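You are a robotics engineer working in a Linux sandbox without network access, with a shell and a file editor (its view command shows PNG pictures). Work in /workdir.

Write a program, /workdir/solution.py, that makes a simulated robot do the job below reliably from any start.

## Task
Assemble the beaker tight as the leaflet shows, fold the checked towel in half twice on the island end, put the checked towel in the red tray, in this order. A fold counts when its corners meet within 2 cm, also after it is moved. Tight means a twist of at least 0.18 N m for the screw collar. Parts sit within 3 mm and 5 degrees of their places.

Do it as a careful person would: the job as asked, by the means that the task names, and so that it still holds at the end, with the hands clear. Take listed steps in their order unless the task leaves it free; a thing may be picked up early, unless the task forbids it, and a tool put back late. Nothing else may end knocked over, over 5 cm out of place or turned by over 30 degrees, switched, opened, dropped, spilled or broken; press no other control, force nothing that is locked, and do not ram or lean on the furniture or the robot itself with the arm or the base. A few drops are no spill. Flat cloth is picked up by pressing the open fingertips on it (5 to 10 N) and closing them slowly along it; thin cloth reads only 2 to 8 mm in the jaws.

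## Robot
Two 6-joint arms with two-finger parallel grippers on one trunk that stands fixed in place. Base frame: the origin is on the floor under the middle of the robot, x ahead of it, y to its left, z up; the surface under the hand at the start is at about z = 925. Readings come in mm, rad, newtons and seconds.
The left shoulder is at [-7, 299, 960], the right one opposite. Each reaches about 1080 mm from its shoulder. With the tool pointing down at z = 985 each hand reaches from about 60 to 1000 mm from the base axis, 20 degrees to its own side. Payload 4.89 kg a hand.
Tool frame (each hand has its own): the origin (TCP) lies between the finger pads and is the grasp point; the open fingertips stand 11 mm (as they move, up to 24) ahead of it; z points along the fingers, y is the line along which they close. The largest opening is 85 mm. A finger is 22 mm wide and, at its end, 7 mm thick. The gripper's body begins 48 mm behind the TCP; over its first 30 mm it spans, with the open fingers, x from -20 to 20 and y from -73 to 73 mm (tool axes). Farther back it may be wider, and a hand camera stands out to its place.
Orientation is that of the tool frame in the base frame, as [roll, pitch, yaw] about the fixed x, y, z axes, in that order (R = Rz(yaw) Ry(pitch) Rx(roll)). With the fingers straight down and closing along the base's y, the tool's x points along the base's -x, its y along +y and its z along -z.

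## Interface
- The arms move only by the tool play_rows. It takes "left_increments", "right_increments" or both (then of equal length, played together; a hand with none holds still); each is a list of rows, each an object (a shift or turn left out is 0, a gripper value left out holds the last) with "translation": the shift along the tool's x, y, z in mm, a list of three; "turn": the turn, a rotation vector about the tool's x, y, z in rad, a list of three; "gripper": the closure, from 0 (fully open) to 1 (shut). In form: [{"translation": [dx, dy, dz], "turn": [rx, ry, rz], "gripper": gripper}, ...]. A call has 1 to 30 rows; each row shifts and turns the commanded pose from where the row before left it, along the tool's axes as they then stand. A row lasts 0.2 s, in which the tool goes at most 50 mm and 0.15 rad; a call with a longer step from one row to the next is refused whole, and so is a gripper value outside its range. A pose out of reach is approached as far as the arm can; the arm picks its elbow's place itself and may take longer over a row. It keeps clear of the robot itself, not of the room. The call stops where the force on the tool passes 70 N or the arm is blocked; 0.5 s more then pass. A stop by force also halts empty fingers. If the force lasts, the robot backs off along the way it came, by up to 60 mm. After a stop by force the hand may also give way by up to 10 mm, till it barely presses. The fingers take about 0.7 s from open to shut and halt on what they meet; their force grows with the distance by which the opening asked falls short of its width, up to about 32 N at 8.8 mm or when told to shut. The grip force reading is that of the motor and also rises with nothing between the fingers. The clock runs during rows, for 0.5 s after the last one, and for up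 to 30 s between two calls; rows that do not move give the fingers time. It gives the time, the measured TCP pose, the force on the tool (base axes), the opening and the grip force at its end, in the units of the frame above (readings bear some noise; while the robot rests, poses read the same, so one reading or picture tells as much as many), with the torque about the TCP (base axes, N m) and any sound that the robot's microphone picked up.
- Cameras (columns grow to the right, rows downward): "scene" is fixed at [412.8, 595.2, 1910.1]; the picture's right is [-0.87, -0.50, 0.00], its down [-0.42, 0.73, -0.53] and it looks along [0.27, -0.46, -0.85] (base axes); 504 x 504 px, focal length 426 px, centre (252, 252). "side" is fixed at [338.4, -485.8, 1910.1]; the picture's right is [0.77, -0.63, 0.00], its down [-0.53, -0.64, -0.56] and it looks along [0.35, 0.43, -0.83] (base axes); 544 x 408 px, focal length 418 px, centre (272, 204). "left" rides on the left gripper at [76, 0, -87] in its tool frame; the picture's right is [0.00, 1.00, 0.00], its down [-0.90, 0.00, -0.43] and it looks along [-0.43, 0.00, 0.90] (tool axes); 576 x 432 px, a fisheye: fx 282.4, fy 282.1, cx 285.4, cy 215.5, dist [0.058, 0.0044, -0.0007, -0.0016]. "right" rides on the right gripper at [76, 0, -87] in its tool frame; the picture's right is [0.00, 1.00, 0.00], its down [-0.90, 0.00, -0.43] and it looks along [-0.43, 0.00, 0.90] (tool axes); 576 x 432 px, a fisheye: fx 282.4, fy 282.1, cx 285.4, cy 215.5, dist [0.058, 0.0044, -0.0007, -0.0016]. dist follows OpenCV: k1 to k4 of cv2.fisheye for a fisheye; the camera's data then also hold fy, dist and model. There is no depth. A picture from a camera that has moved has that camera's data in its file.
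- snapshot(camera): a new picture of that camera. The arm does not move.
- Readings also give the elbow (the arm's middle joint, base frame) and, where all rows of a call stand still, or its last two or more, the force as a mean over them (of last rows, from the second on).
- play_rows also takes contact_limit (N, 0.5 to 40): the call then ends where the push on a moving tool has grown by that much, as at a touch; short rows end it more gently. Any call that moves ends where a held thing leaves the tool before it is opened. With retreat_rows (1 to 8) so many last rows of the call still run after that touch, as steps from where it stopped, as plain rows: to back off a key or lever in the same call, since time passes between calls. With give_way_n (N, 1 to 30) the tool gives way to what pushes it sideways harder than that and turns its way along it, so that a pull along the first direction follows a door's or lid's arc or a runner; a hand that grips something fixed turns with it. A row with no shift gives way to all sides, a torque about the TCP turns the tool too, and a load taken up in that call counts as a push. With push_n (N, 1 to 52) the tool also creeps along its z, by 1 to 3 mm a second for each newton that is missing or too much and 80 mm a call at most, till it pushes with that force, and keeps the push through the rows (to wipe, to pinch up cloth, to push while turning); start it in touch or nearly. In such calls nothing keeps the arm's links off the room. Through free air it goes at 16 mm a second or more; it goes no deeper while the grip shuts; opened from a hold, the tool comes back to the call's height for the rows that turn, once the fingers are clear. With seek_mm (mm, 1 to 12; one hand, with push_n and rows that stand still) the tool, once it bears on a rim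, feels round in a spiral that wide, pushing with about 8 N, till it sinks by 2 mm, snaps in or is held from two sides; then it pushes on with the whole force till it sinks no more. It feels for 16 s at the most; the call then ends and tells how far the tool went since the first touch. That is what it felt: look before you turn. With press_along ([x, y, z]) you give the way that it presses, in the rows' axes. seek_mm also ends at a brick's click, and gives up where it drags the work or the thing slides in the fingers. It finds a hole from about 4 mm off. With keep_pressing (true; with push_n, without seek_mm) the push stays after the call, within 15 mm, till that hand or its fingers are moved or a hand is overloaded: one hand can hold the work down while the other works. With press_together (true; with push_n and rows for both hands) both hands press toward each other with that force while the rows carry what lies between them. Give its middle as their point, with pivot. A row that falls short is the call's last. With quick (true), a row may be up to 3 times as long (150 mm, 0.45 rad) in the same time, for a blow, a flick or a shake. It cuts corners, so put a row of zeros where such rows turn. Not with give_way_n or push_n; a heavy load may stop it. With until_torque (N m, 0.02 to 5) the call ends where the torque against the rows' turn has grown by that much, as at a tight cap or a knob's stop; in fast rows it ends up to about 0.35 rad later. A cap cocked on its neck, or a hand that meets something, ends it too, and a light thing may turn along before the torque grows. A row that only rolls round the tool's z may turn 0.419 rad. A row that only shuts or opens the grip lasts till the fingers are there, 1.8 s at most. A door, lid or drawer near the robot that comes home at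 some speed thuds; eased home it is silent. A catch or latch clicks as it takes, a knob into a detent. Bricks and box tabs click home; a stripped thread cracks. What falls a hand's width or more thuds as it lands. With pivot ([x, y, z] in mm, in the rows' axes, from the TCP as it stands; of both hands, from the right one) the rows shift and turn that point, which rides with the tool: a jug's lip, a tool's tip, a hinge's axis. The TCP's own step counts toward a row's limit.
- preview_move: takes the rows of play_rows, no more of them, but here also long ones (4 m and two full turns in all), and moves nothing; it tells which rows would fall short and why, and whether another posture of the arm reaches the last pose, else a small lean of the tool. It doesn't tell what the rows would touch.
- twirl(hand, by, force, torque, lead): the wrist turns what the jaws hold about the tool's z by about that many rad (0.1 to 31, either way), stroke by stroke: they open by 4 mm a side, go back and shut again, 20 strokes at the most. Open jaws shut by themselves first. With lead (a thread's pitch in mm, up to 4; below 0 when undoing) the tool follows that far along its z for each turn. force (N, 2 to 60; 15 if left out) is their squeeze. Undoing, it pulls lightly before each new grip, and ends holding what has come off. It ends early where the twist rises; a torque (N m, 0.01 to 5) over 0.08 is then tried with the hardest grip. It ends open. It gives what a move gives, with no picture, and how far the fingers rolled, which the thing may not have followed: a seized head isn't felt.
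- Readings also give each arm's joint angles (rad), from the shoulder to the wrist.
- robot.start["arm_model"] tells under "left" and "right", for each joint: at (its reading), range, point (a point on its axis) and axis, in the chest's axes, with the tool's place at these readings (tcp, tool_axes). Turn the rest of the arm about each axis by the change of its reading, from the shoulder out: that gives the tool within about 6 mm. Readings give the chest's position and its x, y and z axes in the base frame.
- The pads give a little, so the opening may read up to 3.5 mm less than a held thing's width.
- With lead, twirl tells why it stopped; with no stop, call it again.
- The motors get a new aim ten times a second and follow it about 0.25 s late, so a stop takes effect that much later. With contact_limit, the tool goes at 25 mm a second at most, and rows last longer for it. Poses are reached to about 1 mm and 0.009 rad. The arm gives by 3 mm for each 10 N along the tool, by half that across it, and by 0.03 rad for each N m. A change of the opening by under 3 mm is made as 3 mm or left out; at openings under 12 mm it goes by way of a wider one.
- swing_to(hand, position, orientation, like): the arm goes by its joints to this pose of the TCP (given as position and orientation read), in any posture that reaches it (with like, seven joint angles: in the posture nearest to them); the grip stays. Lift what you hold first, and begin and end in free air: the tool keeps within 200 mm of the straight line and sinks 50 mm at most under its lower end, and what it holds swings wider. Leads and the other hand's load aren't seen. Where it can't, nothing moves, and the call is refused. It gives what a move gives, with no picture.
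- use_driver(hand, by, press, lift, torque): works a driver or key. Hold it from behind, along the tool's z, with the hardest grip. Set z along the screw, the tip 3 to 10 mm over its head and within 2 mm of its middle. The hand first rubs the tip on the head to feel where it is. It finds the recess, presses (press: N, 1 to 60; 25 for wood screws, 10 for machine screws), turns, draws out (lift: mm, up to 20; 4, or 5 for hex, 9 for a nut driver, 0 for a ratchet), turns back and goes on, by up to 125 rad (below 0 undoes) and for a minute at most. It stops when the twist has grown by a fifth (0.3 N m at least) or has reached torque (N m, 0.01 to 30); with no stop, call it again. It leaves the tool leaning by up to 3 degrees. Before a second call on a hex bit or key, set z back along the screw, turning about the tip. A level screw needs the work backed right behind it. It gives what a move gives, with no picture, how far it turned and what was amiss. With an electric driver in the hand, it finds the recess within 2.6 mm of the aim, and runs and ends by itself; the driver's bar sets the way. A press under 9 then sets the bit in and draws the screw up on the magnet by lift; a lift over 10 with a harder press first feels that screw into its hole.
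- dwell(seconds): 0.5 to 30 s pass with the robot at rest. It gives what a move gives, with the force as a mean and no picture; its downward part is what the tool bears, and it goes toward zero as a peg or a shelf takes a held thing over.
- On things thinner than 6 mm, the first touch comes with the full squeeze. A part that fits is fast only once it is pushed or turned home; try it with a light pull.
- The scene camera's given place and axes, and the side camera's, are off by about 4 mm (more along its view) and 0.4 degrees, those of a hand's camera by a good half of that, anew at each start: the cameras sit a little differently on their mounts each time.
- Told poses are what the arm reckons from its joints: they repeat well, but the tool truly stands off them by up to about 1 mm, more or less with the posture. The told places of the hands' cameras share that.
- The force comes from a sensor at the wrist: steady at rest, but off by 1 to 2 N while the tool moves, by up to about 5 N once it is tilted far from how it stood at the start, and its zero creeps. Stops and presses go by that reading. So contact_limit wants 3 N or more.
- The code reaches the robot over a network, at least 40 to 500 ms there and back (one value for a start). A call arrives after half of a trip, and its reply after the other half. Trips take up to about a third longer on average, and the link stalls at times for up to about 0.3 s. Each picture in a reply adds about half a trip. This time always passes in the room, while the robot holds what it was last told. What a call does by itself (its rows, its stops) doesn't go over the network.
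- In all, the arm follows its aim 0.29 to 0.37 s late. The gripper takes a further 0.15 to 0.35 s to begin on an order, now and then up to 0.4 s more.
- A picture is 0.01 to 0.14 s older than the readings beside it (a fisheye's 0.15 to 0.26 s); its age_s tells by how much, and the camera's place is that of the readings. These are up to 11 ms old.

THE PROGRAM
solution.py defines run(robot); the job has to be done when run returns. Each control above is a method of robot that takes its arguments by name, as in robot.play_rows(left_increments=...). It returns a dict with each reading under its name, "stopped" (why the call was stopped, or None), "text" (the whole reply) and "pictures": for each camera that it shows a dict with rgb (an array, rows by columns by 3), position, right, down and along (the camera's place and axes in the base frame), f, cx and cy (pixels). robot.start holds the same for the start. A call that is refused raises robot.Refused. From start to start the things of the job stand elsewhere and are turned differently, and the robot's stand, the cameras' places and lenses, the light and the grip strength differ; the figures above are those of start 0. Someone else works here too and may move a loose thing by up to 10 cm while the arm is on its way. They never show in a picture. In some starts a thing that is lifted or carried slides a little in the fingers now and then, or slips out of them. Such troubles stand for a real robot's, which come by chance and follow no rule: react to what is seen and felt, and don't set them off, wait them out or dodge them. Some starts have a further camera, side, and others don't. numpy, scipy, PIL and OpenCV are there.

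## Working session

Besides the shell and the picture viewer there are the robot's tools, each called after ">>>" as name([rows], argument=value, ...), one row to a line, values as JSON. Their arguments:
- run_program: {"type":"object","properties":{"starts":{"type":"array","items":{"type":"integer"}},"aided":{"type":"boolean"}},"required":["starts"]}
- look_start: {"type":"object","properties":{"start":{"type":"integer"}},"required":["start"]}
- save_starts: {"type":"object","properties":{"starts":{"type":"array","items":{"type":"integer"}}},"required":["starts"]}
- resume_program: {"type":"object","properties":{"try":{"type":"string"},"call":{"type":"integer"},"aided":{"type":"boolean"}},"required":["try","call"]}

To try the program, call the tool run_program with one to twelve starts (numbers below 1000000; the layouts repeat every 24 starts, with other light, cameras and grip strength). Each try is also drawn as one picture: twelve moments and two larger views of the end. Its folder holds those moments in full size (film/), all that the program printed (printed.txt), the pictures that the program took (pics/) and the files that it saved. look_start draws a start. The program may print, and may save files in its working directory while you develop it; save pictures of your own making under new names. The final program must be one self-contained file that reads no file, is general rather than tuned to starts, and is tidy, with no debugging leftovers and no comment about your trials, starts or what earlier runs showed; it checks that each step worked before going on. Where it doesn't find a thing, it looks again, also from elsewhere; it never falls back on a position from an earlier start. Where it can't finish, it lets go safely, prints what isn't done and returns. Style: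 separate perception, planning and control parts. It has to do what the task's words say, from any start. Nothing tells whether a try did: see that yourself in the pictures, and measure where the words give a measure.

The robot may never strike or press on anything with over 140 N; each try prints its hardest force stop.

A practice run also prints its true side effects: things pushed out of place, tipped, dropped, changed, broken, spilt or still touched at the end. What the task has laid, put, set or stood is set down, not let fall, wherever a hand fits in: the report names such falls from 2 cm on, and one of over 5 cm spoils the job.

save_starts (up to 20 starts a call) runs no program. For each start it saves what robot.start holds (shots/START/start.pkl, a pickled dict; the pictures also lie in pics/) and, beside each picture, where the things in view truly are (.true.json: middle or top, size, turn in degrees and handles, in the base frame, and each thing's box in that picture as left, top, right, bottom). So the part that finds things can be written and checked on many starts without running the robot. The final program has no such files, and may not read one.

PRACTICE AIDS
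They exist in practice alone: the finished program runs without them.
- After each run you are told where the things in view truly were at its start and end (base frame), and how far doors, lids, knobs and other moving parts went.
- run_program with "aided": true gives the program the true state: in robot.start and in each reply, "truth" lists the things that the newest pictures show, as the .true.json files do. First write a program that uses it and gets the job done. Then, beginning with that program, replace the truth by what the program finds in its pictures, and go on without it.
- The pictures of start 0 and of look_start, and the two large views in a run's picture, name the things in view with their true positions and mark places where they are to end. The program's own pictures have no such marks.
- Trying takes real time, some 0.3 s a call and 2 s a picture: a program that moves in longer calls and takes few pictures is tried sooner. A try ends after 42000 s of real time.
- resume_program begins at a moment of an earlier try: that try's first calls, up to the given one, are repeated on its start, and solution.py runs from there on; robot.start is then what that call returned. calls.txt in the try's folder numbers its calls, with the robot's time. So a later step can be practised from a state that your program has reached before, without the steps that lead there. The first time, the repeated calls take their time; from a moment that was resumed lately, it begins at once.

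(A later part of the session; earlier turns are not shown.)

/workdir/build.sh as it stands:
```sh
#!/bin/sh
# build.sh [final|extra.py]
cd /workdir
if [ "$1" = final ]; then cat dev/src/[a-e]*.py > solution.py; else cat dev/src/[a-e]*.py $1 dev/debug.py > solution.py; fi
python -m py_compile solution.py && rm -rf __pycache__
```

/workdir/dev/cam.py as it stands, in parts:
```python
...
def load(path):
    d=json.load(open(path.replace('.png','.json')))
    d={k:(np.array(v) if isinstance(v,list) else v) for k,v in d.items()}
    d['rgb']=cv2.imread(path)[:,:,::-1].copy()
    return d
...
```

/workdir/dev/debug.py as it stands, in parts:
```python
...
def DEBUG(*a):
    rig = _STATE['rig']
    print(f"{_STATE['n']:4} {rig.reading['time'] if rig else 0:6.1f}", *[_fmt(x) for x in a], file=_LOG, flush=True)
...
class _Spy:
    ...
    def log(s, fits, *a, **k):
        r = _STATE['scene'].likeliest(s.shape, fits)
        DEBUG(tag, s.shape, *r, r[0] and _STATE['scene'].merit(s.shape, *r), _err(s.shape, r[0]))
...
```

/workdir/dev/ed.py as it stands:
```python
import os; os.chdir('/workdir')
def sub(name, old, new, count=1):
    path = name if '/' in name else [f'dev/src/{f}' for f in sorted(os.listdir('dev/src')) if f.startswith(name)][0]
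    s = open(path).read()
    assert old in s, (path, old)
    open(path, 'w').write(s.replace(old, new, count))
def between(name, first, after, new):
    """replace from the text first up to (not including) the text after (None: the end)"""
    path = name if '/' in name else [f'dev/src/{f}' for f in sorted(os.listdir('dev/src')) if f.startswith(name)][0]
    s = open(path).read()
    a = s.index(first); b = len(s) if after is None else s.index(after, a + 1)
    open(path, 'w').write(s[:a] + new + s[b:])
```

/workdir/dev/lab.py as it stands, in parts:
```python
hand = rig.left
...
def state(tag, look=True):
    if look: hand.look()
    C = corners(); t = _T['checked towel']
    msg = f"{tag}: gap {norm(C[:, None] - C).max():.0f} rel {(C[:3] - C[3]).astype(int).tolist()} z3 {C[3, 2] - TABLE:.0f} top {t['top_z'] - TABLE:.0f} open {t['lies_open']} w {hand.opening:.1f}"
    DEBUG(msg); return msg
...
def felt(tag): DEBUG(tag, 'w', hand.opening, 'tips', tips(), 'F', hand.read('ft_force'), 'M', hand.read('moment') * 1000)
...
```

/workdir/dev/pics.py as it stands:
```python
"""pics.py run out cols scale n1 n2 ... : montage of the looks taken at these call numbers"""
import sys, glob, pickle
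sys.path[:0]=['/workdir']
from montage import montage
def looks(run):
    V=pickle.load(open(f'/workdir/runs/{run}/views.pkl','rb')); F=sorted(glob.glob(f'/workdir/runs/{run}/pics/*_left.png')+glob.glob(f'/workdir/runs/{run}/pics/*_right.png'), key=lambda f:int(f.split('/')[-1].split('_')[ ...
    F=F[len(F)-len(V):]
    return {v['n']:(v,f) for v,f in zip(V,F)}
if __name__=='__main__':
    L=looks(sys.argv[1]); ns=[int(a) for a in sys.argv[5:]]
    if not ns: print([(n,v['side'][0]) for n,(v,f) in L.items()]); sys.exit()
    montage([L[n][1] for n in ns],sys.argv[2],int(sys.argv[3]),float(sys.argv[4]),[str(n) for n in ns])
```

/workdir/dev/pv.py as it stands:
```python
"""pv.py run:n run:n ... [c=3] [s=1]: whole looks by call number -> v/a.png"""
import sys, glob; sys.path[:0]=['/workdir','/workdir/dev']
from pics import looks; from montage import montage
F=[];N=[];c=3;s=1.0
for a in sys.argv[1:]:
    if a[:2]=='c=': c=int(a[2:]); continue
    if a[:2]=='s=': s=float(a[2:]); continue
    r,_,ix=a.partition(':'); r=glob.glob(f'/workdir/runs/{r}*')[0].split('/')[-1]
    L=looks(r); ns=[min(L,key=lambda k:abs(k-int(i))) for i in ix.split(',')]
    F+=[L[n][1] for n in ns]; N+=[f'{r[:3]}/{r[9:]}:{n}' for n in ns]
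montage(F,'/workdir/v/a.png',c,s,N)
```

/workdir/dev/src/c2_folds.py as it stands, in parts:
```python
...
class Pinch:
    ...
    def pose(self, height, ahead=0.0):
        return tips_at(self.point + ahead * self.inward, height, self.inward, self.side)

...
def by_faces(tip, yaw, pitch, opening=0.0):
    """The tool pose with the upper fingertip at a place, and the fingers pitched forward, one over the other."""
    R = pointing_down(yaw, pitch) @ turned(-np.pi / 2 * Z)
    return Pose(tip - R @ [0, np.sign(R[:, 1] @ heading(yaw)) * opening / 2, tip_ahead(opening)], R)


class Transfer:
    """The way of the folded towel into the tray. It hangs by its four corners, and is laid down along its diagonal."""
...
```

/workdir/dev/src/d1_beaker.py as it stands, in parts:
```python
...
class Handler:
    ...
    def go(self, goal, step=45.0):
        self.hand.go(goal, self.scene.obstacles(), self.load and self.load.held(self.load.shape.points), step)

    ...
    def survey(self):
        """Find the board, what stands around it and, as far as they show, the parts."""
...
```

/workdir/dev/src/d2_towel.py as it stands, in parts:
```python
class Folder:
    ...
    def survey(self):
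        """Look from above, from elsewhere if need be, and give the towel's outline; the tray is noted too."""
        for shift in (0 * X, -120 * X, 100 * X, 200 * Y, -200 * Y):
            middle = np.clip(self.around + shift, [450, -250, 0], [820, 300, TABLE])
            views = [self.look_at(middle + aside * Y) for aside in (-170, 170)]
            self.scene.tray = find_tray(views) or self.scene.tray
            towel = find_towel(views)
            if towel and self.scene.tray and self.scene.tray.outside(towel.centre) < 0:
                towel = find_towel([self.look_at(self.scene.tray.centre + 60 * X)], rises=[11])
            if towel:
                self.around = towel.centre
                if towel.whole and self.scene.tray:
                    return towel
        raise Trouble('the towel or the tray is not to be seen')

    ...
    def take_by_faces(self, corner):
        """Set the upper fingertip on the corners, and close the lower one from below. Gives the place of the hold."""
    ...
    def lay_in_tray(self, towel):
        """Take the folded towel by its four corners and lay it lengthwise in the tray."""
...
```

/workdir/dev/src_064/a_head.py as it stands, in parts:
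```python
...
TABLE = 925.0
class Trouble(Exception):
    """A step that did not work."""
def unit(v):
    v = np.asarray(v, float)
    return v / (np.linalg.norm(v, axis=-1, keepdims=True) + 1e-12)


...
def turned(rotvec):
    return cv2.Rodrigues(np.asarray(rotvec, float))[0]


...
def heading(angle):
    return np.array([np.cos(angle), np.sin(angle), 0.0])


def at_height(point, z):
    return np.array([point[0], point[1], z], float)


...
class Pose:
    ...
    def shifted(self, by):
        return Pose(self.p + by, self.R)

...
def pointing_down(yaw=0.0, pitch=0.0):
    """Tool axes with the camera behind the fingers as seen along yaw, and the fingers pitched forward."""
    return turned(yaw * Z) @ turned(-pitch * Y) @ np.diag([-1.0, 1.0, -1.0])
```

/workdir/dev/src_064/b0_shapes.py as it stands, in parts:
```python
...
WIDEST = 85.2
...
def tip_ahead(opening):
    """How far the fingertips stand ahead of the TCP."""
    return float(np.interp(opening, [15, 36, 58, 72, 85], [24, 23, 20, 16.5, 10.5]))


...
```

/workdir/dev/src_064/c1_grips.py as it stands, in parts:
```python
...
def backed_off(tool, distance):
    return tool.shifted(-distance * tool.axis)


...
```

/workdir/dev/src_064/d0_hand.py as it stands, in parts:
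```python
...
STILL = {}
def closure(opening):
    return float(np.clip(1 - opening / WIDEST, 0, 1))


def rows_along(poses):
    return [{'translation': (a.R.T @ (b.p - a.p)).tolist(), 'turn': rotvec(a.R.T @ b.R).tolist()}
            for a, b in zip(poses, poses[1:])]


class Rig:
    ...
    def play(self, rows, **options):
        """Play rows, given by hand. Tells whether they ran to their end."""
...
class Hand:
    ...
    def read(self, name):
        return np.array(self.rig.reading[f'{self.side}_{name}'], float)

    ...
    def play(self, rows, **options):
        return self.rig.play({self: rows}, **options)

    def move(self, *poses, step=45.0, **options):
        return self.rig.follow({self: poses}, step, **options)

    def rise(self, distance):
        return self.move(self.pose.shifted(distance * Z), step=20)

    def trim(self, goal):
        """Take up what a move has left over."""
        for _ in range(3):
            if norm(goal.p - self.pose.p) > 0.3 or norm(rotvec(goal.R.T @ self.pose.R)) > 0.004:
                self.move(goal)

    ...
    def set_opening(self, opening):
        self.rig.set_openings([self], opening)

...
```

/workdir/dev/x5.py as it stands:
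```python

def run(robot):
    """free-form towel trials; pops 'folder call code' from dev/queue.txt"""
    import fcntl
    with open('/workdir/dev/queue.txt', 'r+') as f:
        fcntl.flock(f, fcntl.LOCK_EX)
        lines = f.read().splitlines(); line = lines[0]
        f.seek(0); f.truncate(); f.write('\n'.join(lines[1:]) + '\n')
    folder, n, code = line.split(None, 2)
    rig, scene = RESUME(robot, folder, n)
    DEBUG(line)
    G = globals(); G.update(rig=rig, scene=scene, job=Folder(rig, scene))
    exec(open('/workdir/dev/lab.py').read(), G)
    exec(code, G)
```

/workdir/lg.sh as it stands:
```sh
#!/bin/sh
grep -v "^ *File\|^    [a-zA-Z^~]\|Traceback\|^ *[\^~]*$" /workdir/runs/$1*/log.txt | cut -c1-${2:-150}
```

```bash
cd /workdir && sed -i 's/self.look_at(self.scene.tray.centre + 60 \* X)/self.look_at(self.scene.tray.centre)/' dev/src/d2_towel.py && for d in runs/06[014]_start*; do echo $d $(grep -h "  carry" $d/log.txt | tail -1 | awk '{print $1}') $(grep -h "^.\{12\}pinch" $d/log.txt | tail -1 | awk '{print $1,$5}'); grep -h "true \[" $d/log.txt | tail -3 | sed 's/.*true//' ; done; cat dev/x5.py | head -3; grep -n "tips_of" dev/lab.py | head -2
```

```text
runs/060_start5
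runs/061_start4 433 381 6.90
 [661, 217, 926] [[-1, 5, 1], [-3, 10, 1], [-2, 8, 16]] d03 5 d12 15 max 18 top 942.0
 [293, 14, 921] [[-2, -4, 0], [-8, -5, 0], [-7, -7, 11]] d03 4 d12 11 max 15 top 942.0
 [629, 485, 930] [[-3, 1, 2], [-9, 8, 4], [-7, 6, 12]] d03 4 d12 8 max 15 top 946.0
runs/061_start6 409 356 6.70
 [580, 58, 926] [[1, 2, 2], [3, 2, 3], [0, 1, 7]] d03 3 d12 5 max 7 top 941.0
 [240, -45, 919] [[-3, 0, 2], [-3, 1, 4], [-2, -1, 12]] d03 4 d12 8 max 12 top 941.0
 [601, 331, 930] [[-3, 1, 2], [-2, 3, 3], [0, 2, 13]] d03 4 d12 10 max 13 top 946.0
runs/061_start8 437 386 7.30
 [646, 159, 926] [[2, 1, 2], [2, 4, 3], [-7, -5, 7]] d03 3 d12 13 max 13 top 943.0
 [339, 12, 919] [[-2, 0, 1], [-4, -2, 2], [6, -4, 13]] d03 2 d12 15 max 15 top 943.0
 [621, 431, 930] [[-3, -1, 1], [-7, 0, 2], [1, -8, 12]] d03 3 d12 15 max 15 top 948.0
runs/061_start9 489 427 6.80
 [574, 223, 926] [[0, 3, 2], [-2, 5, 2], [-5, 4, 8]] d03 4 d12 7 max 10 top 942.0
 [236, 10, 914] [[-2, -2, 1], [-3, -4, 2], [-3, -6, 13]] d03 3 d12 11 max 15 top 941.0
 [583, 493, 931] [[-3, -1, 3], [-4, 1, 5], [-2, 1, 13]] d03 4 d12 8 max 13 top 948.0
runs/064_start11 449 397 6.40
 [608, 175, 926] [[-1, 3, 1], [-2, 7, 2], [-6, 4, 7]] d03 3 d12 7 max 10 top 941.0
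 [286, 14, 913] [[-1, -2, 1], [-3, -5, 1], [-3, -7, 13]] d03 2 d12 12 max 15 top 941.0
 [581, 423, 931] [[-4, -4, 1], [-8, -4, 3], [-5, -6, 5]] d03 6 d12 4 max 9 top 945.0
runs/064_start25 367 315 5.00
 [643, 159, 926] [[1, 2, 1], [-1, 6, 2], [-1, 2, 17]] d03 2 d12 16 max 17 top 943.0
 [289, 10, 918] [[-2, -1, 1], [-6, -2, 1], [-4, -3, 11]] d03 2 d12 10 max 12 top 942.0
 [610, 434, 930] [[-9, 9, 12], [-14, 13, 14], [-11, 10, 20]] d03 17 d12 7 max 25 top 952.0
runs/064_start26 425 374 6.40
 [584, 270, 926] [[0, 2, 2], [1, 5, 3], [-1, 4, 7]] d03 3 d12 5 max 8 top 941.0
 [241, 8, 920] [[-3, -1, 2], [-5, -2, 3], [-3, -3, 11]] d03 4 d12 8 max 12 top 941.0
 [576, 517, 930] [[-3, -2, 1], [-5, 2, 3], [-3, 1, 14]] d03 4 d12 11 max 14 top 946.0
runs/064_start27 419 361 6.70
 [670, 254, 926] [[-1, 4, 1], [2, 3, 2], [-1, 1, 7]] d03 4 d12 6 max 7 top 941.0
 [336, 8, 914] [[-2, -3, 1], [-2, 0, 2], [-2, -2, 15]] d03 4 d12 13 max 15 top 940.0
 [808, 518, 932] [[-5, -3, 1], [-4, 2, 1], [-3, 2, 10]] d03 6 d12 9 max 11 top 970.0
runs/064_start29 414 408 6.70
 [916, 127, 926] [[-298, -16, 0], [-275, -428, 0], [24, -411, 0]] d03 298 d12 299 max 510 top 939.0
 [619, 109, 926] [[1, 2, 2], [31, -412, 7], [29, -414, 0]] d03 3 d12 8 max 417 top 933.0
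 [620, 50, 926] [[1, 1, 1], [-2, 5, 2], [0, 3, 15]] d03 2 d12 13 max 15 top 942.0
runs/064_start31 392 340 6.80
 [659, 162, 926] [[-1, 2, 2], [2, 0, 2], [0, -3, 10]] d03 3 d12 9 max 10 top 940.0
 [338, 6, 918] [[-2, -1, 2], [-1, 2, 3], [1, 2, 16]] d03 3 d12 13 max 16 top 940.0
 [595, 423, 930] [[-2, -2, 2], [-1, 1, 3], [4, -1, 11]] d03 3 d12 10 max 12 top 945.0
runs/064_start34 532 479 6.70
 [617, 56, 926] [[2, 0, 1], [0, 9, 2], [2, 5, 4]] d03 2 d12 5 max 9 top 943.0
 [290, -42, 918] [[0, 2, 1], [-7, -5, 2], [-5, -1, 7]] d03 2 d12 7 max 10 top 944.0
 [518, 327, 930] [[1, 0, 2], [-6, 0, 3], [-2, 3, 6]] d03 2 d12 6 max 7 top 945.0
runs/064_start36 573 521 7.10
 [601, 215, 926] [[0, 2, 2], [1, -1, 3], [-3, -3, 8]] d03 3 d12 7 max 9 top 942.0
 [236, 8, 915] [[-1, -2, 2], [1, 1, 5], [3, -1, 17]] d03 3 d12 12 max 17 top 941.0
 [565, 468, 930] [[-5, -3, 2], [-2, -1, 3], [1, -4, 11]] d03 6 d12 9 max 12 top 946.0
runs/064_start37 436 364 4.30
 [650, 213, 926] [[2, -1, 1], [-19, -2, 3], [-21, -13, 21]] d03 2 d12 21 max 33 top 955.0
 [287, 8, 911] [[0, 2, 1], [-3, -6, 0], [17, -13, 35]] d03 2 d12 41 max 41 top 952.0
 [590, 457, 931] [[4, 2, 1], [-8, 0, 1], [9, -11, 7]] d03 5 d12 21 max 21 top 953.0
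runs/064_start9 394 343 7.20
 [573, 224, 926] [[0, 2, 2], [0, 5, 3], [-2, 6, 7]] d03 3 d12 5 max 9 top 943.0
 [240, 12, 918] [[-2, -1, 2], [-4, -3, 3], [-5, -6, 11]] d03 3 d12 9 max 13 top 943.0
 [586, 489, 938] [[2, 2, 0], [-1, 2, 3], [-2, 1, 7]] d03 3 d12 4 max 8 top 949.0

def run(robot):
    """free-form towel trials; pops 'folder call code' from dev/queue.txt"""
155:    return tips_of(hand.pose), -unit(np.cross(side * hand.pose.R[:, 0], Z) * [1, 1, 0])
234:    me = tips_of(hand.pose); trail = far - me; h = norm(trail)
```

```bash
cd /workdir && cat >> dev/lab.py <<'EOF'
def tips_of(tool): return at_height(tool(tip_ahead(0) * Z), TABLE)
def leave(out=35, up=12, pitch=0.3, w=16, press=0, step=5):
    tip = hand.pose(tip_ahead(0) * Z); way = unit(at_height(hand.pose.axis, 0)); yaw = np.arctan2(way[1], way[0])
    s0 = state('laid'); hand.set_opening(w); state('open')
    if out: hand.move(by_faces(tip - out * way + up * Z, yaw, pitch), step=step); felt('stroked'); state('stroked')
    hand.move(backed_off(hand.pose, 45), step=6); hand.rise(60); s1 = state('left')
    print(s1)
    if press:
        hand.set_opening(14)
        p = lambda z: by_faces(at_height(tip - 18 * way, TABLE + z), yaw + np.pi / 2, 0.0)
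        hand.move(p(60)); hand.move(p(22), step=8); hand.play([STILL] * 8, push_n=press); felt('pressed'); state('pressed'); hand.rise(80); print(state('after'))
EOF
./build.sh dev/x5.py
cat > dev/queue.txt <<'EOF'
064_start25 367 leave(0, press=7)
064_start25 367 leave(35, press=7)
064_start25 367 leave(20, up=20, pitch=0.47, w=22)
EOF
```

```text
(no output)
```

>>> resume_program(try="064_start25", call=367, aided=true)

```text
start 25: the program ran to its end; ended at 851 s after 18 calls; force stops 0; side effects: none; picture: runs/065_start25/film.png
truly, at the start (base frame, mm): beaker cup middle [633.0, -244.0, 990.0], turned -81.0 degrees; handle ring middle [885.0, -337.0, 970.0], turned -91.0 degrees; spout middle [777.0, -244.0, 957.0], turned -126.0 degrees; screw collar middle [641.0, -393.0, 948.0], turned 57.0 degrees; spout cover middle [766.0, -412.0, 959.0], turned -13.0 degrees; checked towel middle [726.0, 17.0, 926.0], its own corners [[574.0, 220.0, 926.0], [579.0, -192.0, 926.0], [879.0, -188.0, 926.0], [871.0, 224.0, 926.0]], 100% lying open; island end top [690.0, -113.0, 925.0], turned -90.0 degrees; tray top [693.0, 371.0, 929.0], turned -90.0 degrees
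truly, at the end (base frame, mm): beaker cup middle [518.0, -456.0, 978.0], turned -77.0 degrees; handle ring middle [519.0, -457.0, 993.0], turned -176.0 degrees; spout middle [518.0, -457.0, 1044.0], turned -124.0 degrees; screw collar middle [518.0, -456.0, 1030.0], turned -108.0 degrees; spout cover middle [518.0, -456.0, 1056.0], turned -14.0 degrees; checked towel middle [684.0, 370.0, 932.0], its own corners [[600.0, 445.0, 930.0], [595.0, 448.0, 931.0], [596.0, 446.0, 940.0], [610.0, 431.0, 930.0]], 26% lying open; island end top [690.0, -113.0, 925.0], turned -90.0 degrees; tray top [693.0, 371.0, 929.0], turned -90.0 degrees; red tray middle [693.0, 371.0, 942.0], turned -90.0 degrees; island top drawer middle [755.0, 236.0, 764.0], slid to 0.0 (shut 0.0, open 428.0); orange t-shirt middle [711.0, -589.0, 955.0], its own corners (two of the hem, then the upper outer ends) [[679.0, -600.0, 934.0], [705.0, -607.0, 926.0], [769.0, -675.0, 926.0], [684.0, -489.0, 927.0]], the middle of its top edge [755.0, -572.0, 927.0], 21% lying open
truly, parts that move: island top drawer slides from 0 (shut) to 428 (open) mm: 0 at the start, 0 to 0 on the way, 0 at the end; island second drawer slides from 0 (shut) to 428 (open) mm: 0 at the start, 0 to 0 on the way, 0 at the end
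left: gap 25 rel [[-8, 9, 12], [-14, 13, 15], [-11, 10, 20]] z3 5 top 28 open 0.26 w 16.5
after: gap 23 rel [[-10, 14, 0], [-15, 17, 1], [-14, 15, 10]] z3 5 top 21 open 0.26 w 13.2
```

>>> resume_program(try="064_start25", call=367, aided=true)

```text
start 25: the program ran to its end; ended at 856 s after 21 calls; force stops 0; side effects: none; picture: runs/066_start25/film.png
truly, at the start (base frame, mm): beaker cup middle [633.0, -244.0, 990.0], turned -81.0 degrees; handle ring middle [885.0, -337.0, 970.0], turned -91.0 degrees; spout middle [777.0, -244.0, 957.0], turned -126.0 degrees; screw collar middle [641.0, -393.0, 948.0], turned 57.0 degrees; spout cover middle [766.0, -412.0, 959.0], turned -13.0 degrees; checked towel middle [726.0, 17.0, 926.0], its own corners [[574.0, 220.0, 926.0], [579.0, -192.0, 926.0], [879.0, -188.0, 926.0], [871.0, 224.0, 926.0]], 100% lying open; island end top [690.0, -113.0, 925.0], turned -90.0 degrees; tray top [693.0, 371.0, 929.0], turned -90.0 degrees
truly, at the end (base frame, mm): beaker cup middle [518.0, -456.0, 978.0], turned -77.0 degrees; handle ring middle [519.0, -457.0, 993.0], turned -176.0 degrees; spout middle [518.0, -457.0, 1044.0], turned -124.0 degrees; screw collar middle [518.0, -456.0, 1030.0], turned -108.0 degrees; spout cover middle [518.0, -456.0, 1056.0], turned -14.0 degrees; checked towel middle [684.0, 370.0, 932.0], its own corners [[600.0, 445.0, 930.0], [594.0, 448.0, 931.0], [595.0, 446.0, 938.0], [610.0, 431.0, 930.0]], 26% lying open; island end top [690.0, -113.0, 925.0], turned -90.0 degrees; tray top [693.0, 371.0, 929.0], turned -90.0 degrees; red tray middle [693.0, 371.0, 942.0], turned -90.0 degrees; island top drawer middle [755.0, 236.0, 764.0], slid to 0.0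 (shut 0.0, open 428.0); orange t-shirt middle [711.0, -589.0, 955.0], its own corners (two of the hem, then the upper outer ends) [[679.0, -600.0, 934.0], [705.0, -607.0, 926.0], [769.0, -675.0, 926.0], [684.0, -489.0, 927.0]], the middle of its top edge [755.0, -572.0, 927.0], 21% lying open
truly, parts that move: island top drawer slides from 0 (shut) to 428 (open) mm: 0 at the start, 0 to 0 on the way, 0 at the end; island second drawer slides from 0 (shut) to 428 (open) mm: 0 at the start, 0 to 0 on the way, 0 at the end
left: gap 22 rel [[-8, 13, 2], [-14, 17, 3], [-12, 15, 9]] z3 5 top 21 open 0.26 w 16.5
after: gap 23 rel [[-10, 14, 0], [-16, 17, 1], [-15, 15, 8]] z3 5 top 21 open 0.26 w 13.2
```

>>> resume_program(try="064_start25", call=367, aided=true)

```text
start 25: the program ran to its end; ended at 838 s after 12 calls; force stops 0; side effects: none; picture: runs/067_start25/film.png
truly, at the start (base frame, mm): beaker cup middle [633.0, -244.0, 990.0], turned -81.0 degrees; handle ring middle [885.0, -337.0, 970.0], turned -91.0 degrees; spout middle [777.0, -244.0, 957.0], turned -126.0 degrees; screw collar middle [641.0, -393.0, 948.0], turned 57.0 degrees; spout cover middle [766.0, -412.0, 959.0], turned -13.0 degrees; checked towel middle [726.0, 17.0, 926.0], its own corners [[574.0, 220.0, 926.0], [579.0, -192.0, 926.0], [879.0, -188.0, 926.0], [871.0, 224.0, 926.0]], 100% lying open; island end top [690.0, -113.0, 925.0], turned -90.0 degrees; tray top [693.0, 371.0, 929.0], turned -90.0 degrees
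truly, at the end (base frame, mm): beaker cup middle [518.0, -456.0, 978.0], turned -77.0 degrees; handle ring middle [519.0, -457.0, 993.0], turned -176.0 degrees; spout middle [518.0, -457.0, 1044.0], turned -124.0 degrees; screw collar middle [518.0, -456.0, 1030.0], turned -108.0 degrees; spout cover middle [518.0, -456.0, 1056.0], turned -14.0 degrees; checked towel middle [684.0, 369.0, 932.0], its own corners [[600.0, 444.0, 932.0], [595.0, 448.0, 933.0], [596.0, 446.0, 938.0], [609.0, 431.0, 930.0]], 26% lying open; island end top [690.0, -113.0, 925.0], turned -90.0 degrees; tray top [693.0, 371.0, 929.0], turned -90.0 degrees; red tray middle [693.0, 371.0, 942.0], turned -90.0 degrees; island top drawer middle [755.0, 236.0, 764.0], slid to 0.0 (shut 0.0, open 428.0); orange t-shirt middle [711.0, -589.0, 955.0], its own corners (two of the hem, then the upper outer ends) [[679.0, -600.0, 934.0], [705.0, -607.0, 926.0], [769.0, -675.0, 926.0], [684.0, -489.0, 927.0]], the middle of its top edge [755.0, -572.0, 927.0], 21% lying open
truly, parts that move: island top drawer slides from 0 (shut) to 428 (open) mm: 0 at the start, 0 to 0 on the way, 0 at the end; island second drawer slides from 0 (shut) to 428 (open) mm: 0 at the start, 0 to 0 on the way, 0 at the end
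left: gap 22 rel [[-9, 13, 2], [-14, 17, 3], [-13, 15, 8]] z3 5 top 20 open 0.26 w 22.4
```

```bash
cd /workdir && ./lg.sh 065 200; ./lg.sh 066 200; python dev/pv.py 064_start25:351,365 s=0.9; cp v/a.png v/b.png;  python dev/pv.py 065_start25:369,372 s=0.9; python -c "
import cv2,numpy as np
a,b=cv2.imread('v/b.png'),cv2.imread('v/a.png'); w=min(a.shape[1],b.shape[1]); cv2.imwrite('v/a.png',np.vstack([a[:,:w],b[:,:w]]))"
```

```text
 367  820.4 064_start25 367 leave(0, press=7)
 369  821.7 laid: gap 24 rel [[-4, 4, 9], [-7, 9, 21], [-5, 6, 20]] z3 19 top 40 open 0.25 w 4.3
 372  826.2 open: gap 27 rel [[-5, 7, 12], [-8, 12, 23], [-7, 11, 23]] z3 17 top 40 open 0.25 w 16.5
 376  833.0 left: gap 25 rel [[-8, 9, 12], [-14, 13, 15], [-11, 10, 20]] z3 5 top 28 open 0.26 w 16.5
 380  844.9 pressed w 13.20 tips (13.70, 13.70) F [-0.4 -0.8  1.1] M [130. -30.   0.]
 382  846.1 pressed: gap 23 rel [[-10, 14, 1], [-15, 17, 1], [-14, 15, 7]] z3 5 top 21 open 0.26 w 13.2
 385  850.3 after: gap 23 rel [[-10, 14, 0], [-15, 17, 1], [-14, 15, 10]] z3 5 top 21 open 0.26 w 13.2
 385  850.3 end; real s 64.61
 367  820.4 064_start25 367 leave(35, press=7)
 369  821.7 laid: gap 24 rel [[-4, 4, 9], [-7, 9, 21], [-5, 6, 20]] z3 19 top 40 open 0.25 w 4.3
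 372  826.2 open: gap 27 rel [[-5, 7, 12], [-8, 12, 23], [-7, 11, 23]] z3 17 top 40 open 0.25 w 16.5
 373  829.4 stroked w 16.50 tips (27.20, 22.50) F [-0.2 -1.7  0.9] M [270.  20.  40.]
 375  830.7 stroked: gap 22 rel [[-8, 13, 2], [-14, 17, 3], [-12, 15, 9]] z3 5 top 21 open 0.26 w 16.5
 379  837.8 left: gap 22 rel [[-8, 13, 2], [-14, 17, 3], [-12, 15, 9]] z3 5 top 21 open 0.26 w 16.5
 383  849.4 pressed w 13.20 tips (13.30, 13.30) F [-0.5 -1.   1.4] M [170. -50.  10.]
 385  850.7 pressed: gap 22 rel [[-8, 13, 2], [-14, 17, 3], [-12, 15, 9]] z3 5 top 21 open 0.26 w 13.2
 388  854.9 after: gap 23 rel [[-10, 14, 0], [-16, 17, 1], [-15, 15, 8]] z3 5 top 21 open 0.26 w 13.2
 388  854.9 end; real s 60.06
```

View /workdir/v/a.png

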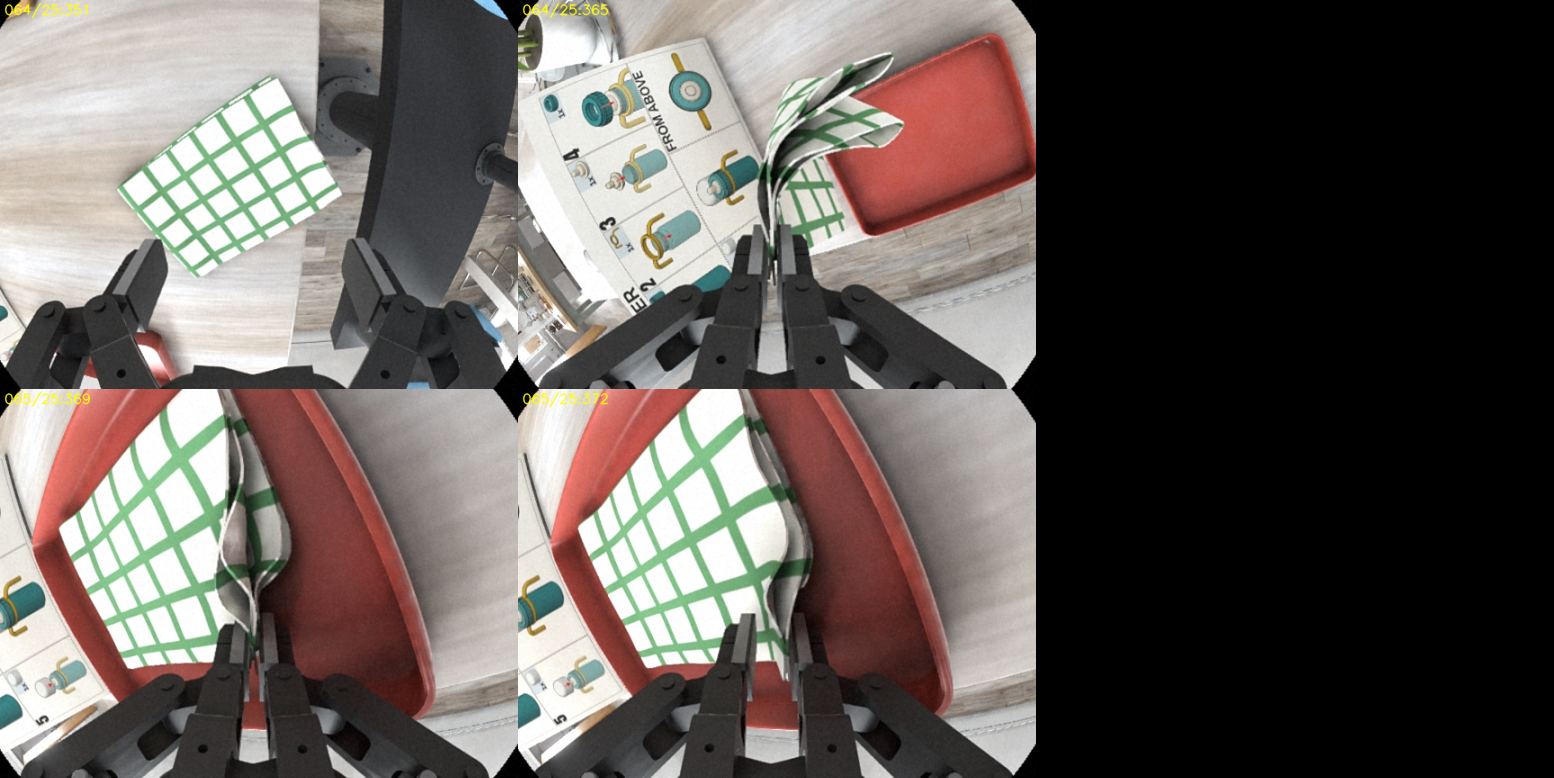

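```bash
cd /workdir && cat > dev/t38.py <<'EOF'
import os,sys,glob,pickle,numpy as np
np.set_printoptions(precision=0,suppress=True,linewidth=200)
for d in sorted(sum((glob.glob(f'/workdir/runs/{a}_start*') for a in sys.argv[1:]),[])):
    if not os.path.exists(d+'/views.pkl'): continue
    lines=open(d+'/log.txt').read().splitlines(); V=pickle.load(open(d+'/views.pkl','rb'))
    f=[l for l in lines if l[12:].startswith('faces')]
    if not f: continue
    n=int(f[-1].split()[0]); e=[l for l in lines if l[12:].startswith('at edge')][-1]
    C=lambda v: np.array(v['truth']['checked towel']['own_corners'])
    before=C([v for v in V if v['n']<n][-1]); hang=C([v for v in V if v['n']>n][0]); tool=[v for v in V if v['n']>n][0]['tool']
    loc=(hang-tool[0])@tool[1]
    print(d.split('/')[-1],f[-1][12:],e[12:].split(' true')[0],'true x',before[[3,0,1,2],0],'z',before[[3,0,1,2],2],'depth',24-loc[[3,0,1,2],2],'side',loc[[3,0,1,2],0])
EOF
python dev/t38.py 058 059 060 061 064
```

```text
061_start4 faces 5.10 [-1.4 -2.7 -0.9] at edge 321.50 [287.1   5.2 933. ] true x [293. 291. 285. 286.] z [921. 921. 921. 932.] depth [ 6. 12. 29. 27.] side [-10.  -6.  -4.  -6.]
061_start6 faces 5.50 [-1.3  0.3  3.1] at edge 272.00 [237.5 -46.  933. ] true x [240. 237. 237. 238.] z [919. 921. 923. 931.] depth [17. 24. 27. 27.] side [ 1. -1. -5. -2.]
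061_start8 faces 4.70 [0.3 0.8 4.1] at edge 371.00 [333.5   5.6 933. ] true x [339. 337. 335. 345.] z [919. 920. 921. 932.] depth [20. 24. 33. 26.] side [-7. -6. -4. -2.]
061_start9 faces 4.40 [1.2 1.5 4.2] at edge 271.50 [233.5   3.6 933. ] true x [236. 234. 233. 233.] z [914. 915. 916. 927.] depth [18. 26. 34. 34.] side [-5. -3. -4. -5.]
064_start11 faces 5.30 [-0.5  0.4  5. ] at edge 321.50 [281.2   6.7 933. ] true x [286. 285. 283. 283.] z [913. 914. 914. 926.] depth [16. 22. 33. 30.] side [-6. -4. -5. -3.]
064_start25 faces 4.30 [-1.3 -5.8  6.1] at edge 321.00 [284.    9.2 933. ] true x [289. 287. 283. 285.] z [918. 919. 919. 929.] depth [ 5. 16. 29. 26.] side [ 1. -1. -3. -2.]
064_start26 faces 4.00 [0.4 1.  4.1] at edge 270.50 [234.9   3.1 933. ] true x [241. 238. 236. 238.] z [920. 922. 923. 931.] depth [16. 23. 33. 33.] side [-6. -5. -6. -6.]
064_start27 faces 6.50 [-2.6 -1.6  1.4] at edge 371.00 [331.3   5.  933. ] true x [336. 334. 334. 334.] z [914. 915. 916. 929.] depth [10. 21. 28. 28.] side [ 2.  0. -6. -6.]
064_start31 faces 4.80 [-0.3 -0.1  4.5] at edge 371.00 [333.9   6.8 933. ] true x [338. 336. 337. 339.] z [918. 920. 921. 934.] depth [ 0. 25. 26. 26.] side [ 2.  0. -3. -3.]
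064_start34 faces 4.40 [ 2.1 -0.2  1.9] at edge 321.50 [281.7 -45.4 933. ] true x [290. 290. 283. 285.] z [918. 919. 920. 925.] depth [20. 24. 36. 36.] side [-2. -5.  1. -5.]
064_start36 faces 4.80 [2.5 0.4 4. ] at edge 271.50 [234.9   5.8 933. ] true x [236. 235. 237. 239.] z [915. 917. 920. 932.] depth [18. 25. 28. 25.] side [-2. -0. -4. -1.]
064_start37 faces 4.80 [-2.3 -0.1  2. ] at edge 320.00 [284.    2.6 933. ] true x [287. 287. 284. 304.] z [911. 912. 911. 946.] depth [-1. 11.  9.  9.] side [-3. -8.  2. -2.]
064_start9 faces 4.40 [-0.3  1.5  3.8] at edge 271.50 [235.2   6.2 933. ] true x [240. 238. 236. 235.] z [918. 920. 921. 929.] depth [ 6. 16. 24. 27.] side [-3. -4. -4. -5.]
```

```bash
cd /workdir && python - <<'EOF'
import sys; sys.path[:0]=['dev']
from ed import *
between('c2','def by_faces(','class Transfer','''def by_faces(tip, yaw, pitch, opening=0.0):
    """The tool pose with the lower fingertip at a place, and the fingers pitched forward, one over the other."""
    R = pointing_down(yaw, pitch) @ turned(-np.pi / 2 * Z)
    return Pose(tip - R @ [0, -np.sign(R[:, 1] @ heading(yaw)) * opening / 2, tip_ahead(opening)], R)


''')
between('d2','    def take_by_faces(','    def lay_in_tray(','''    def take_by_faces(self, corner):
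        """Raise the lower fingertip under the corners, and close the upper one on them. Gives the place of the hold."""
        hand, pitch = self.rig.left, Transfer.LIFTING[0][2]
        hold = np.array([self.edge - 3, corner[1], TABLE + 2])
        before, under = (by_faces(hold + offset, 0, pitch, WIDEST) for offset in ([-62, 0, -32], [0, 0, -44]))
        hand.set_opening(WIDEST)
        self.go(hand, before.shifted(100 * Z))
        hand.move(before, step=15)
        hand.trim(before)
        if hand.move(under, by_faces(hold, 0, pitch, WIDEST), step=5, contact_limit=10):
            openings = np.r_[np.linspace(WIDEST, 12, 14), 5]
            rows = rows_along([by_faces(hold, 0, pitch, width) for width in openings])
            hand.play([dict(row, gripper=closure(width)) for row, width in zip(rows, openings[1:])] + [STILL] * 3)
            hand.set_opening(0)
            if 3.5 < hand.opening < 10:
                return hold
        hand.set_opening(max(hand.opening, 30))
        hand.move(hand.pose.shifted(-75 * X), step=8)
        raise Trouble('the fingers have missed the corners')

''')
EOF
cat >> dev/lab.py <<'EOF'
def from_edge(edge, corner):
    job.edge = edge; job.bring_to_edge = lambda t: np.array(corner, float); job.park = lambda h: None
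    job.lay_in_tray(None); print(state('end')); DEBUG(job.survey().folds)
EOF
./build.sh dev/x5.py
cat > dev/queue.txt <<'EOF'
064_start25 351 from_edge(321, [284, 9.2, 933])
EOF
```

```text
(no output)
```

>>> resume_program(try="064_start25", call=351, aided=true)

```text
start 25: the program ran to its end; ended at 854 s after 30 calls; force stops 0; side effects: none; picture: runs/068_start25/film.png
truly, at the start (base frame, mm): beaker cup middle [633.0, -244.0, 990.0], turned -81.0 degrees; handle ring middle [885.0, -337.0, 970.0], turned -91.0 degrees; spout middle [777.0, -244.0, 957.0], turned -126.0 degrees; screw collar middle [641.0, -393.0, 948.0], turned 57.0 degrees; spout cover middle [766.0, -412.0, 959.0], turned -13.0 degrees; checked towel middle [726.0, 17.0, 926.0], its own corners [[574.0, 220.0, 926.0], [579.0, -192.0, 926.0], [879.0, -188.0, 926.0], [871.0, 224.0, 926.0]], 100% lying open; island end top [690.0, -113.0, 925.0], turned -90.0 degrees; tray top [693.0, 371.0, 929.0], turned -90.0 degrees
truly, at the end (base frame, mm): beaker cup middle [518.0, -456.0, 978.0], turned -77.0 degrees; handle ring middle [519.0, -457.0, 993.0], turned -176.0 degrees; spout middle [518.0, -457.0, 1044.0], turned -124.0 degrees; screw collar middle [518.0, -456.0, 1030.0], turned -108.0 degrees; spout cover middle [518.0, -456.0, 1056.0], turned -14.0 degrees; checked towel middle [683.0, 380.0, 932.0], its own corners [[588.0, 449.0, 931.0], [586.0, 449.0, 933.0], [588.0, 447.0, 936.0], [589.0, 450.0, 930.0]], 26% lying open; island end top [690.0, -113.0, 925.0], turned -90.0 degrees; tray top [693.0, 371.0, 929.0], turned -90.0 degrees; red tray middle [693.0, 371.0, 942.0], turned -90.0 degrees; beaker leaflet middle [1037.0, 256.0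, 1058.0], turned -96.0 degrees; orange t-shirt middle [711.0, -589.0, 955.0], its own corners (two of the hem, then the upper outer ends) [[679.0, -600.0, 934.0], [705.0, -607.0, 926.0], [769.0, -675.0, 926.0], [684.0, -489.0, 927.0]], the middle of its top edge [755.0, -572.0, 927.0], 21% lying open
truly, parts that move: island top drawer slides from 0 (shut) to 428 (open) mm: 0 at the start, 0 to 0 on the way, 0 at the end; island second drawer slides from 0 (shut) to 428 (open) mm: 0 at the start, 0 to 0 on the way, 0 at the end
end: gap 7 rel [[-1, -1, 1], [-3, -1, 3], [-1, -3, 6]] z3 5 top 19 open 0.26 w 16.5
```

```bash
cd /workdir && ./lg.sh 068 200; python dev/t38.py 068
```

```text
 351  770.7 064_start25 351 from_edge(321, [284, 9.2, 933])
 360  800.2 faces 6.90 [-0.5 -4.4  5.8]
 361  802.8   carry 4.30 [318.1   9.3  27.7]
 362  809.2   carry 4.30 [506.6  10.1 288. ]
 365  817.0   tray [294. 210.] err [-2. -0.]
 367  828.1   carry 4.30 [623.5 423.   15.4]
 372  837.5 end: gap 7 rel [[-1, -1, 1], [-3, -1, 3], [-1, -3, 6]] z3 5 top 19 open 0.26 w 16.5
 378  848.9   tray [289.6 210.7] err [ 1.  -1.1]
 381  853.6   towel 2 [[585, 306], [791, 301], [792, 448], [587, 448]] size [205.7 144.6] fill 0.99 stray 0 whole True
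 381  853.6 survey folds 2 [[585, 306], [791, 301], [792, 448], [587, 448]] size [205.7 144.6] fill 0.99 stray 0 whole True 11.00
 381  853.6     true [589, 450, 930] [[-1, -1, 1], [-3, -1, 3], [-1, -3, 6]] d03 2 d12 4 max 7 top 944.0
 381  853.6 == CHECK towel
 381  853.6 2
 381  853.6 end; real s 246.08Traceback (most recent call last):
  File "/workdir/dev/t38.py", line 8, in <module>
    n=int(f[-1].split()[0]); e=[l for l in lines if l[12:].startswith('at edge')][-1]
                               ~~~~~~~~~~~~~~~~~~~~~~~~~~~~~~~~~~~~~~~~~~~~~~~~~~^^^^
IndexError: list index out of range
```

```bash
cd /workdir && sed -i "s/e=\[l for l in lines if l\[12:\].startswith('at edge')\]\[-1\]/e=([''] + [l for l in lines if l[12:].startswith('at edge')])[-1]/; s/before=C(\[v for v in V if v\['n'\]<n\]\[-1\])/before=C(([V[0]]+[v for v in V if v['n']<n])[-1])/" dev/t38.py && python dev/t38.py 068; cat dev/xt.py; python dev/pv.py 064_start37:358,369 064_start25:309,320 064_start26:368,379 s=0.8
```

```text
068_start25 faces 6.90 [-0.5 -4.4  5.8]  true x [802. 800. 800. 801.] z [1242. 1244. 1250. 1248.] depth [32. 34. 39. 37.] side [0. 3. 3. 3.]

def run(robot):
    """towel only: the parts stay on the board"""
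    rig, scene = Rig(robot), Scene()
    rig.left.calibrate(Pose(np.array([430.0, 330, 1230]), pointing_down(0, 0.15)))
    rig.right.calibrate(Pose(np.array([470.0, -330, 1230]), pointing_down(0, 0.15)))
    job = Assembler(rig.right, scene)
    scene.board = find_board(job.views_of(at_height([760, -330], TABLE), 400, (0.9, -0.9, 0)))
    scene.clutter = grid(scene.board.centre + 115 * Z, 120, 30)
    Folder(rig, scene).finish()
    DEBUG(_towel())
```

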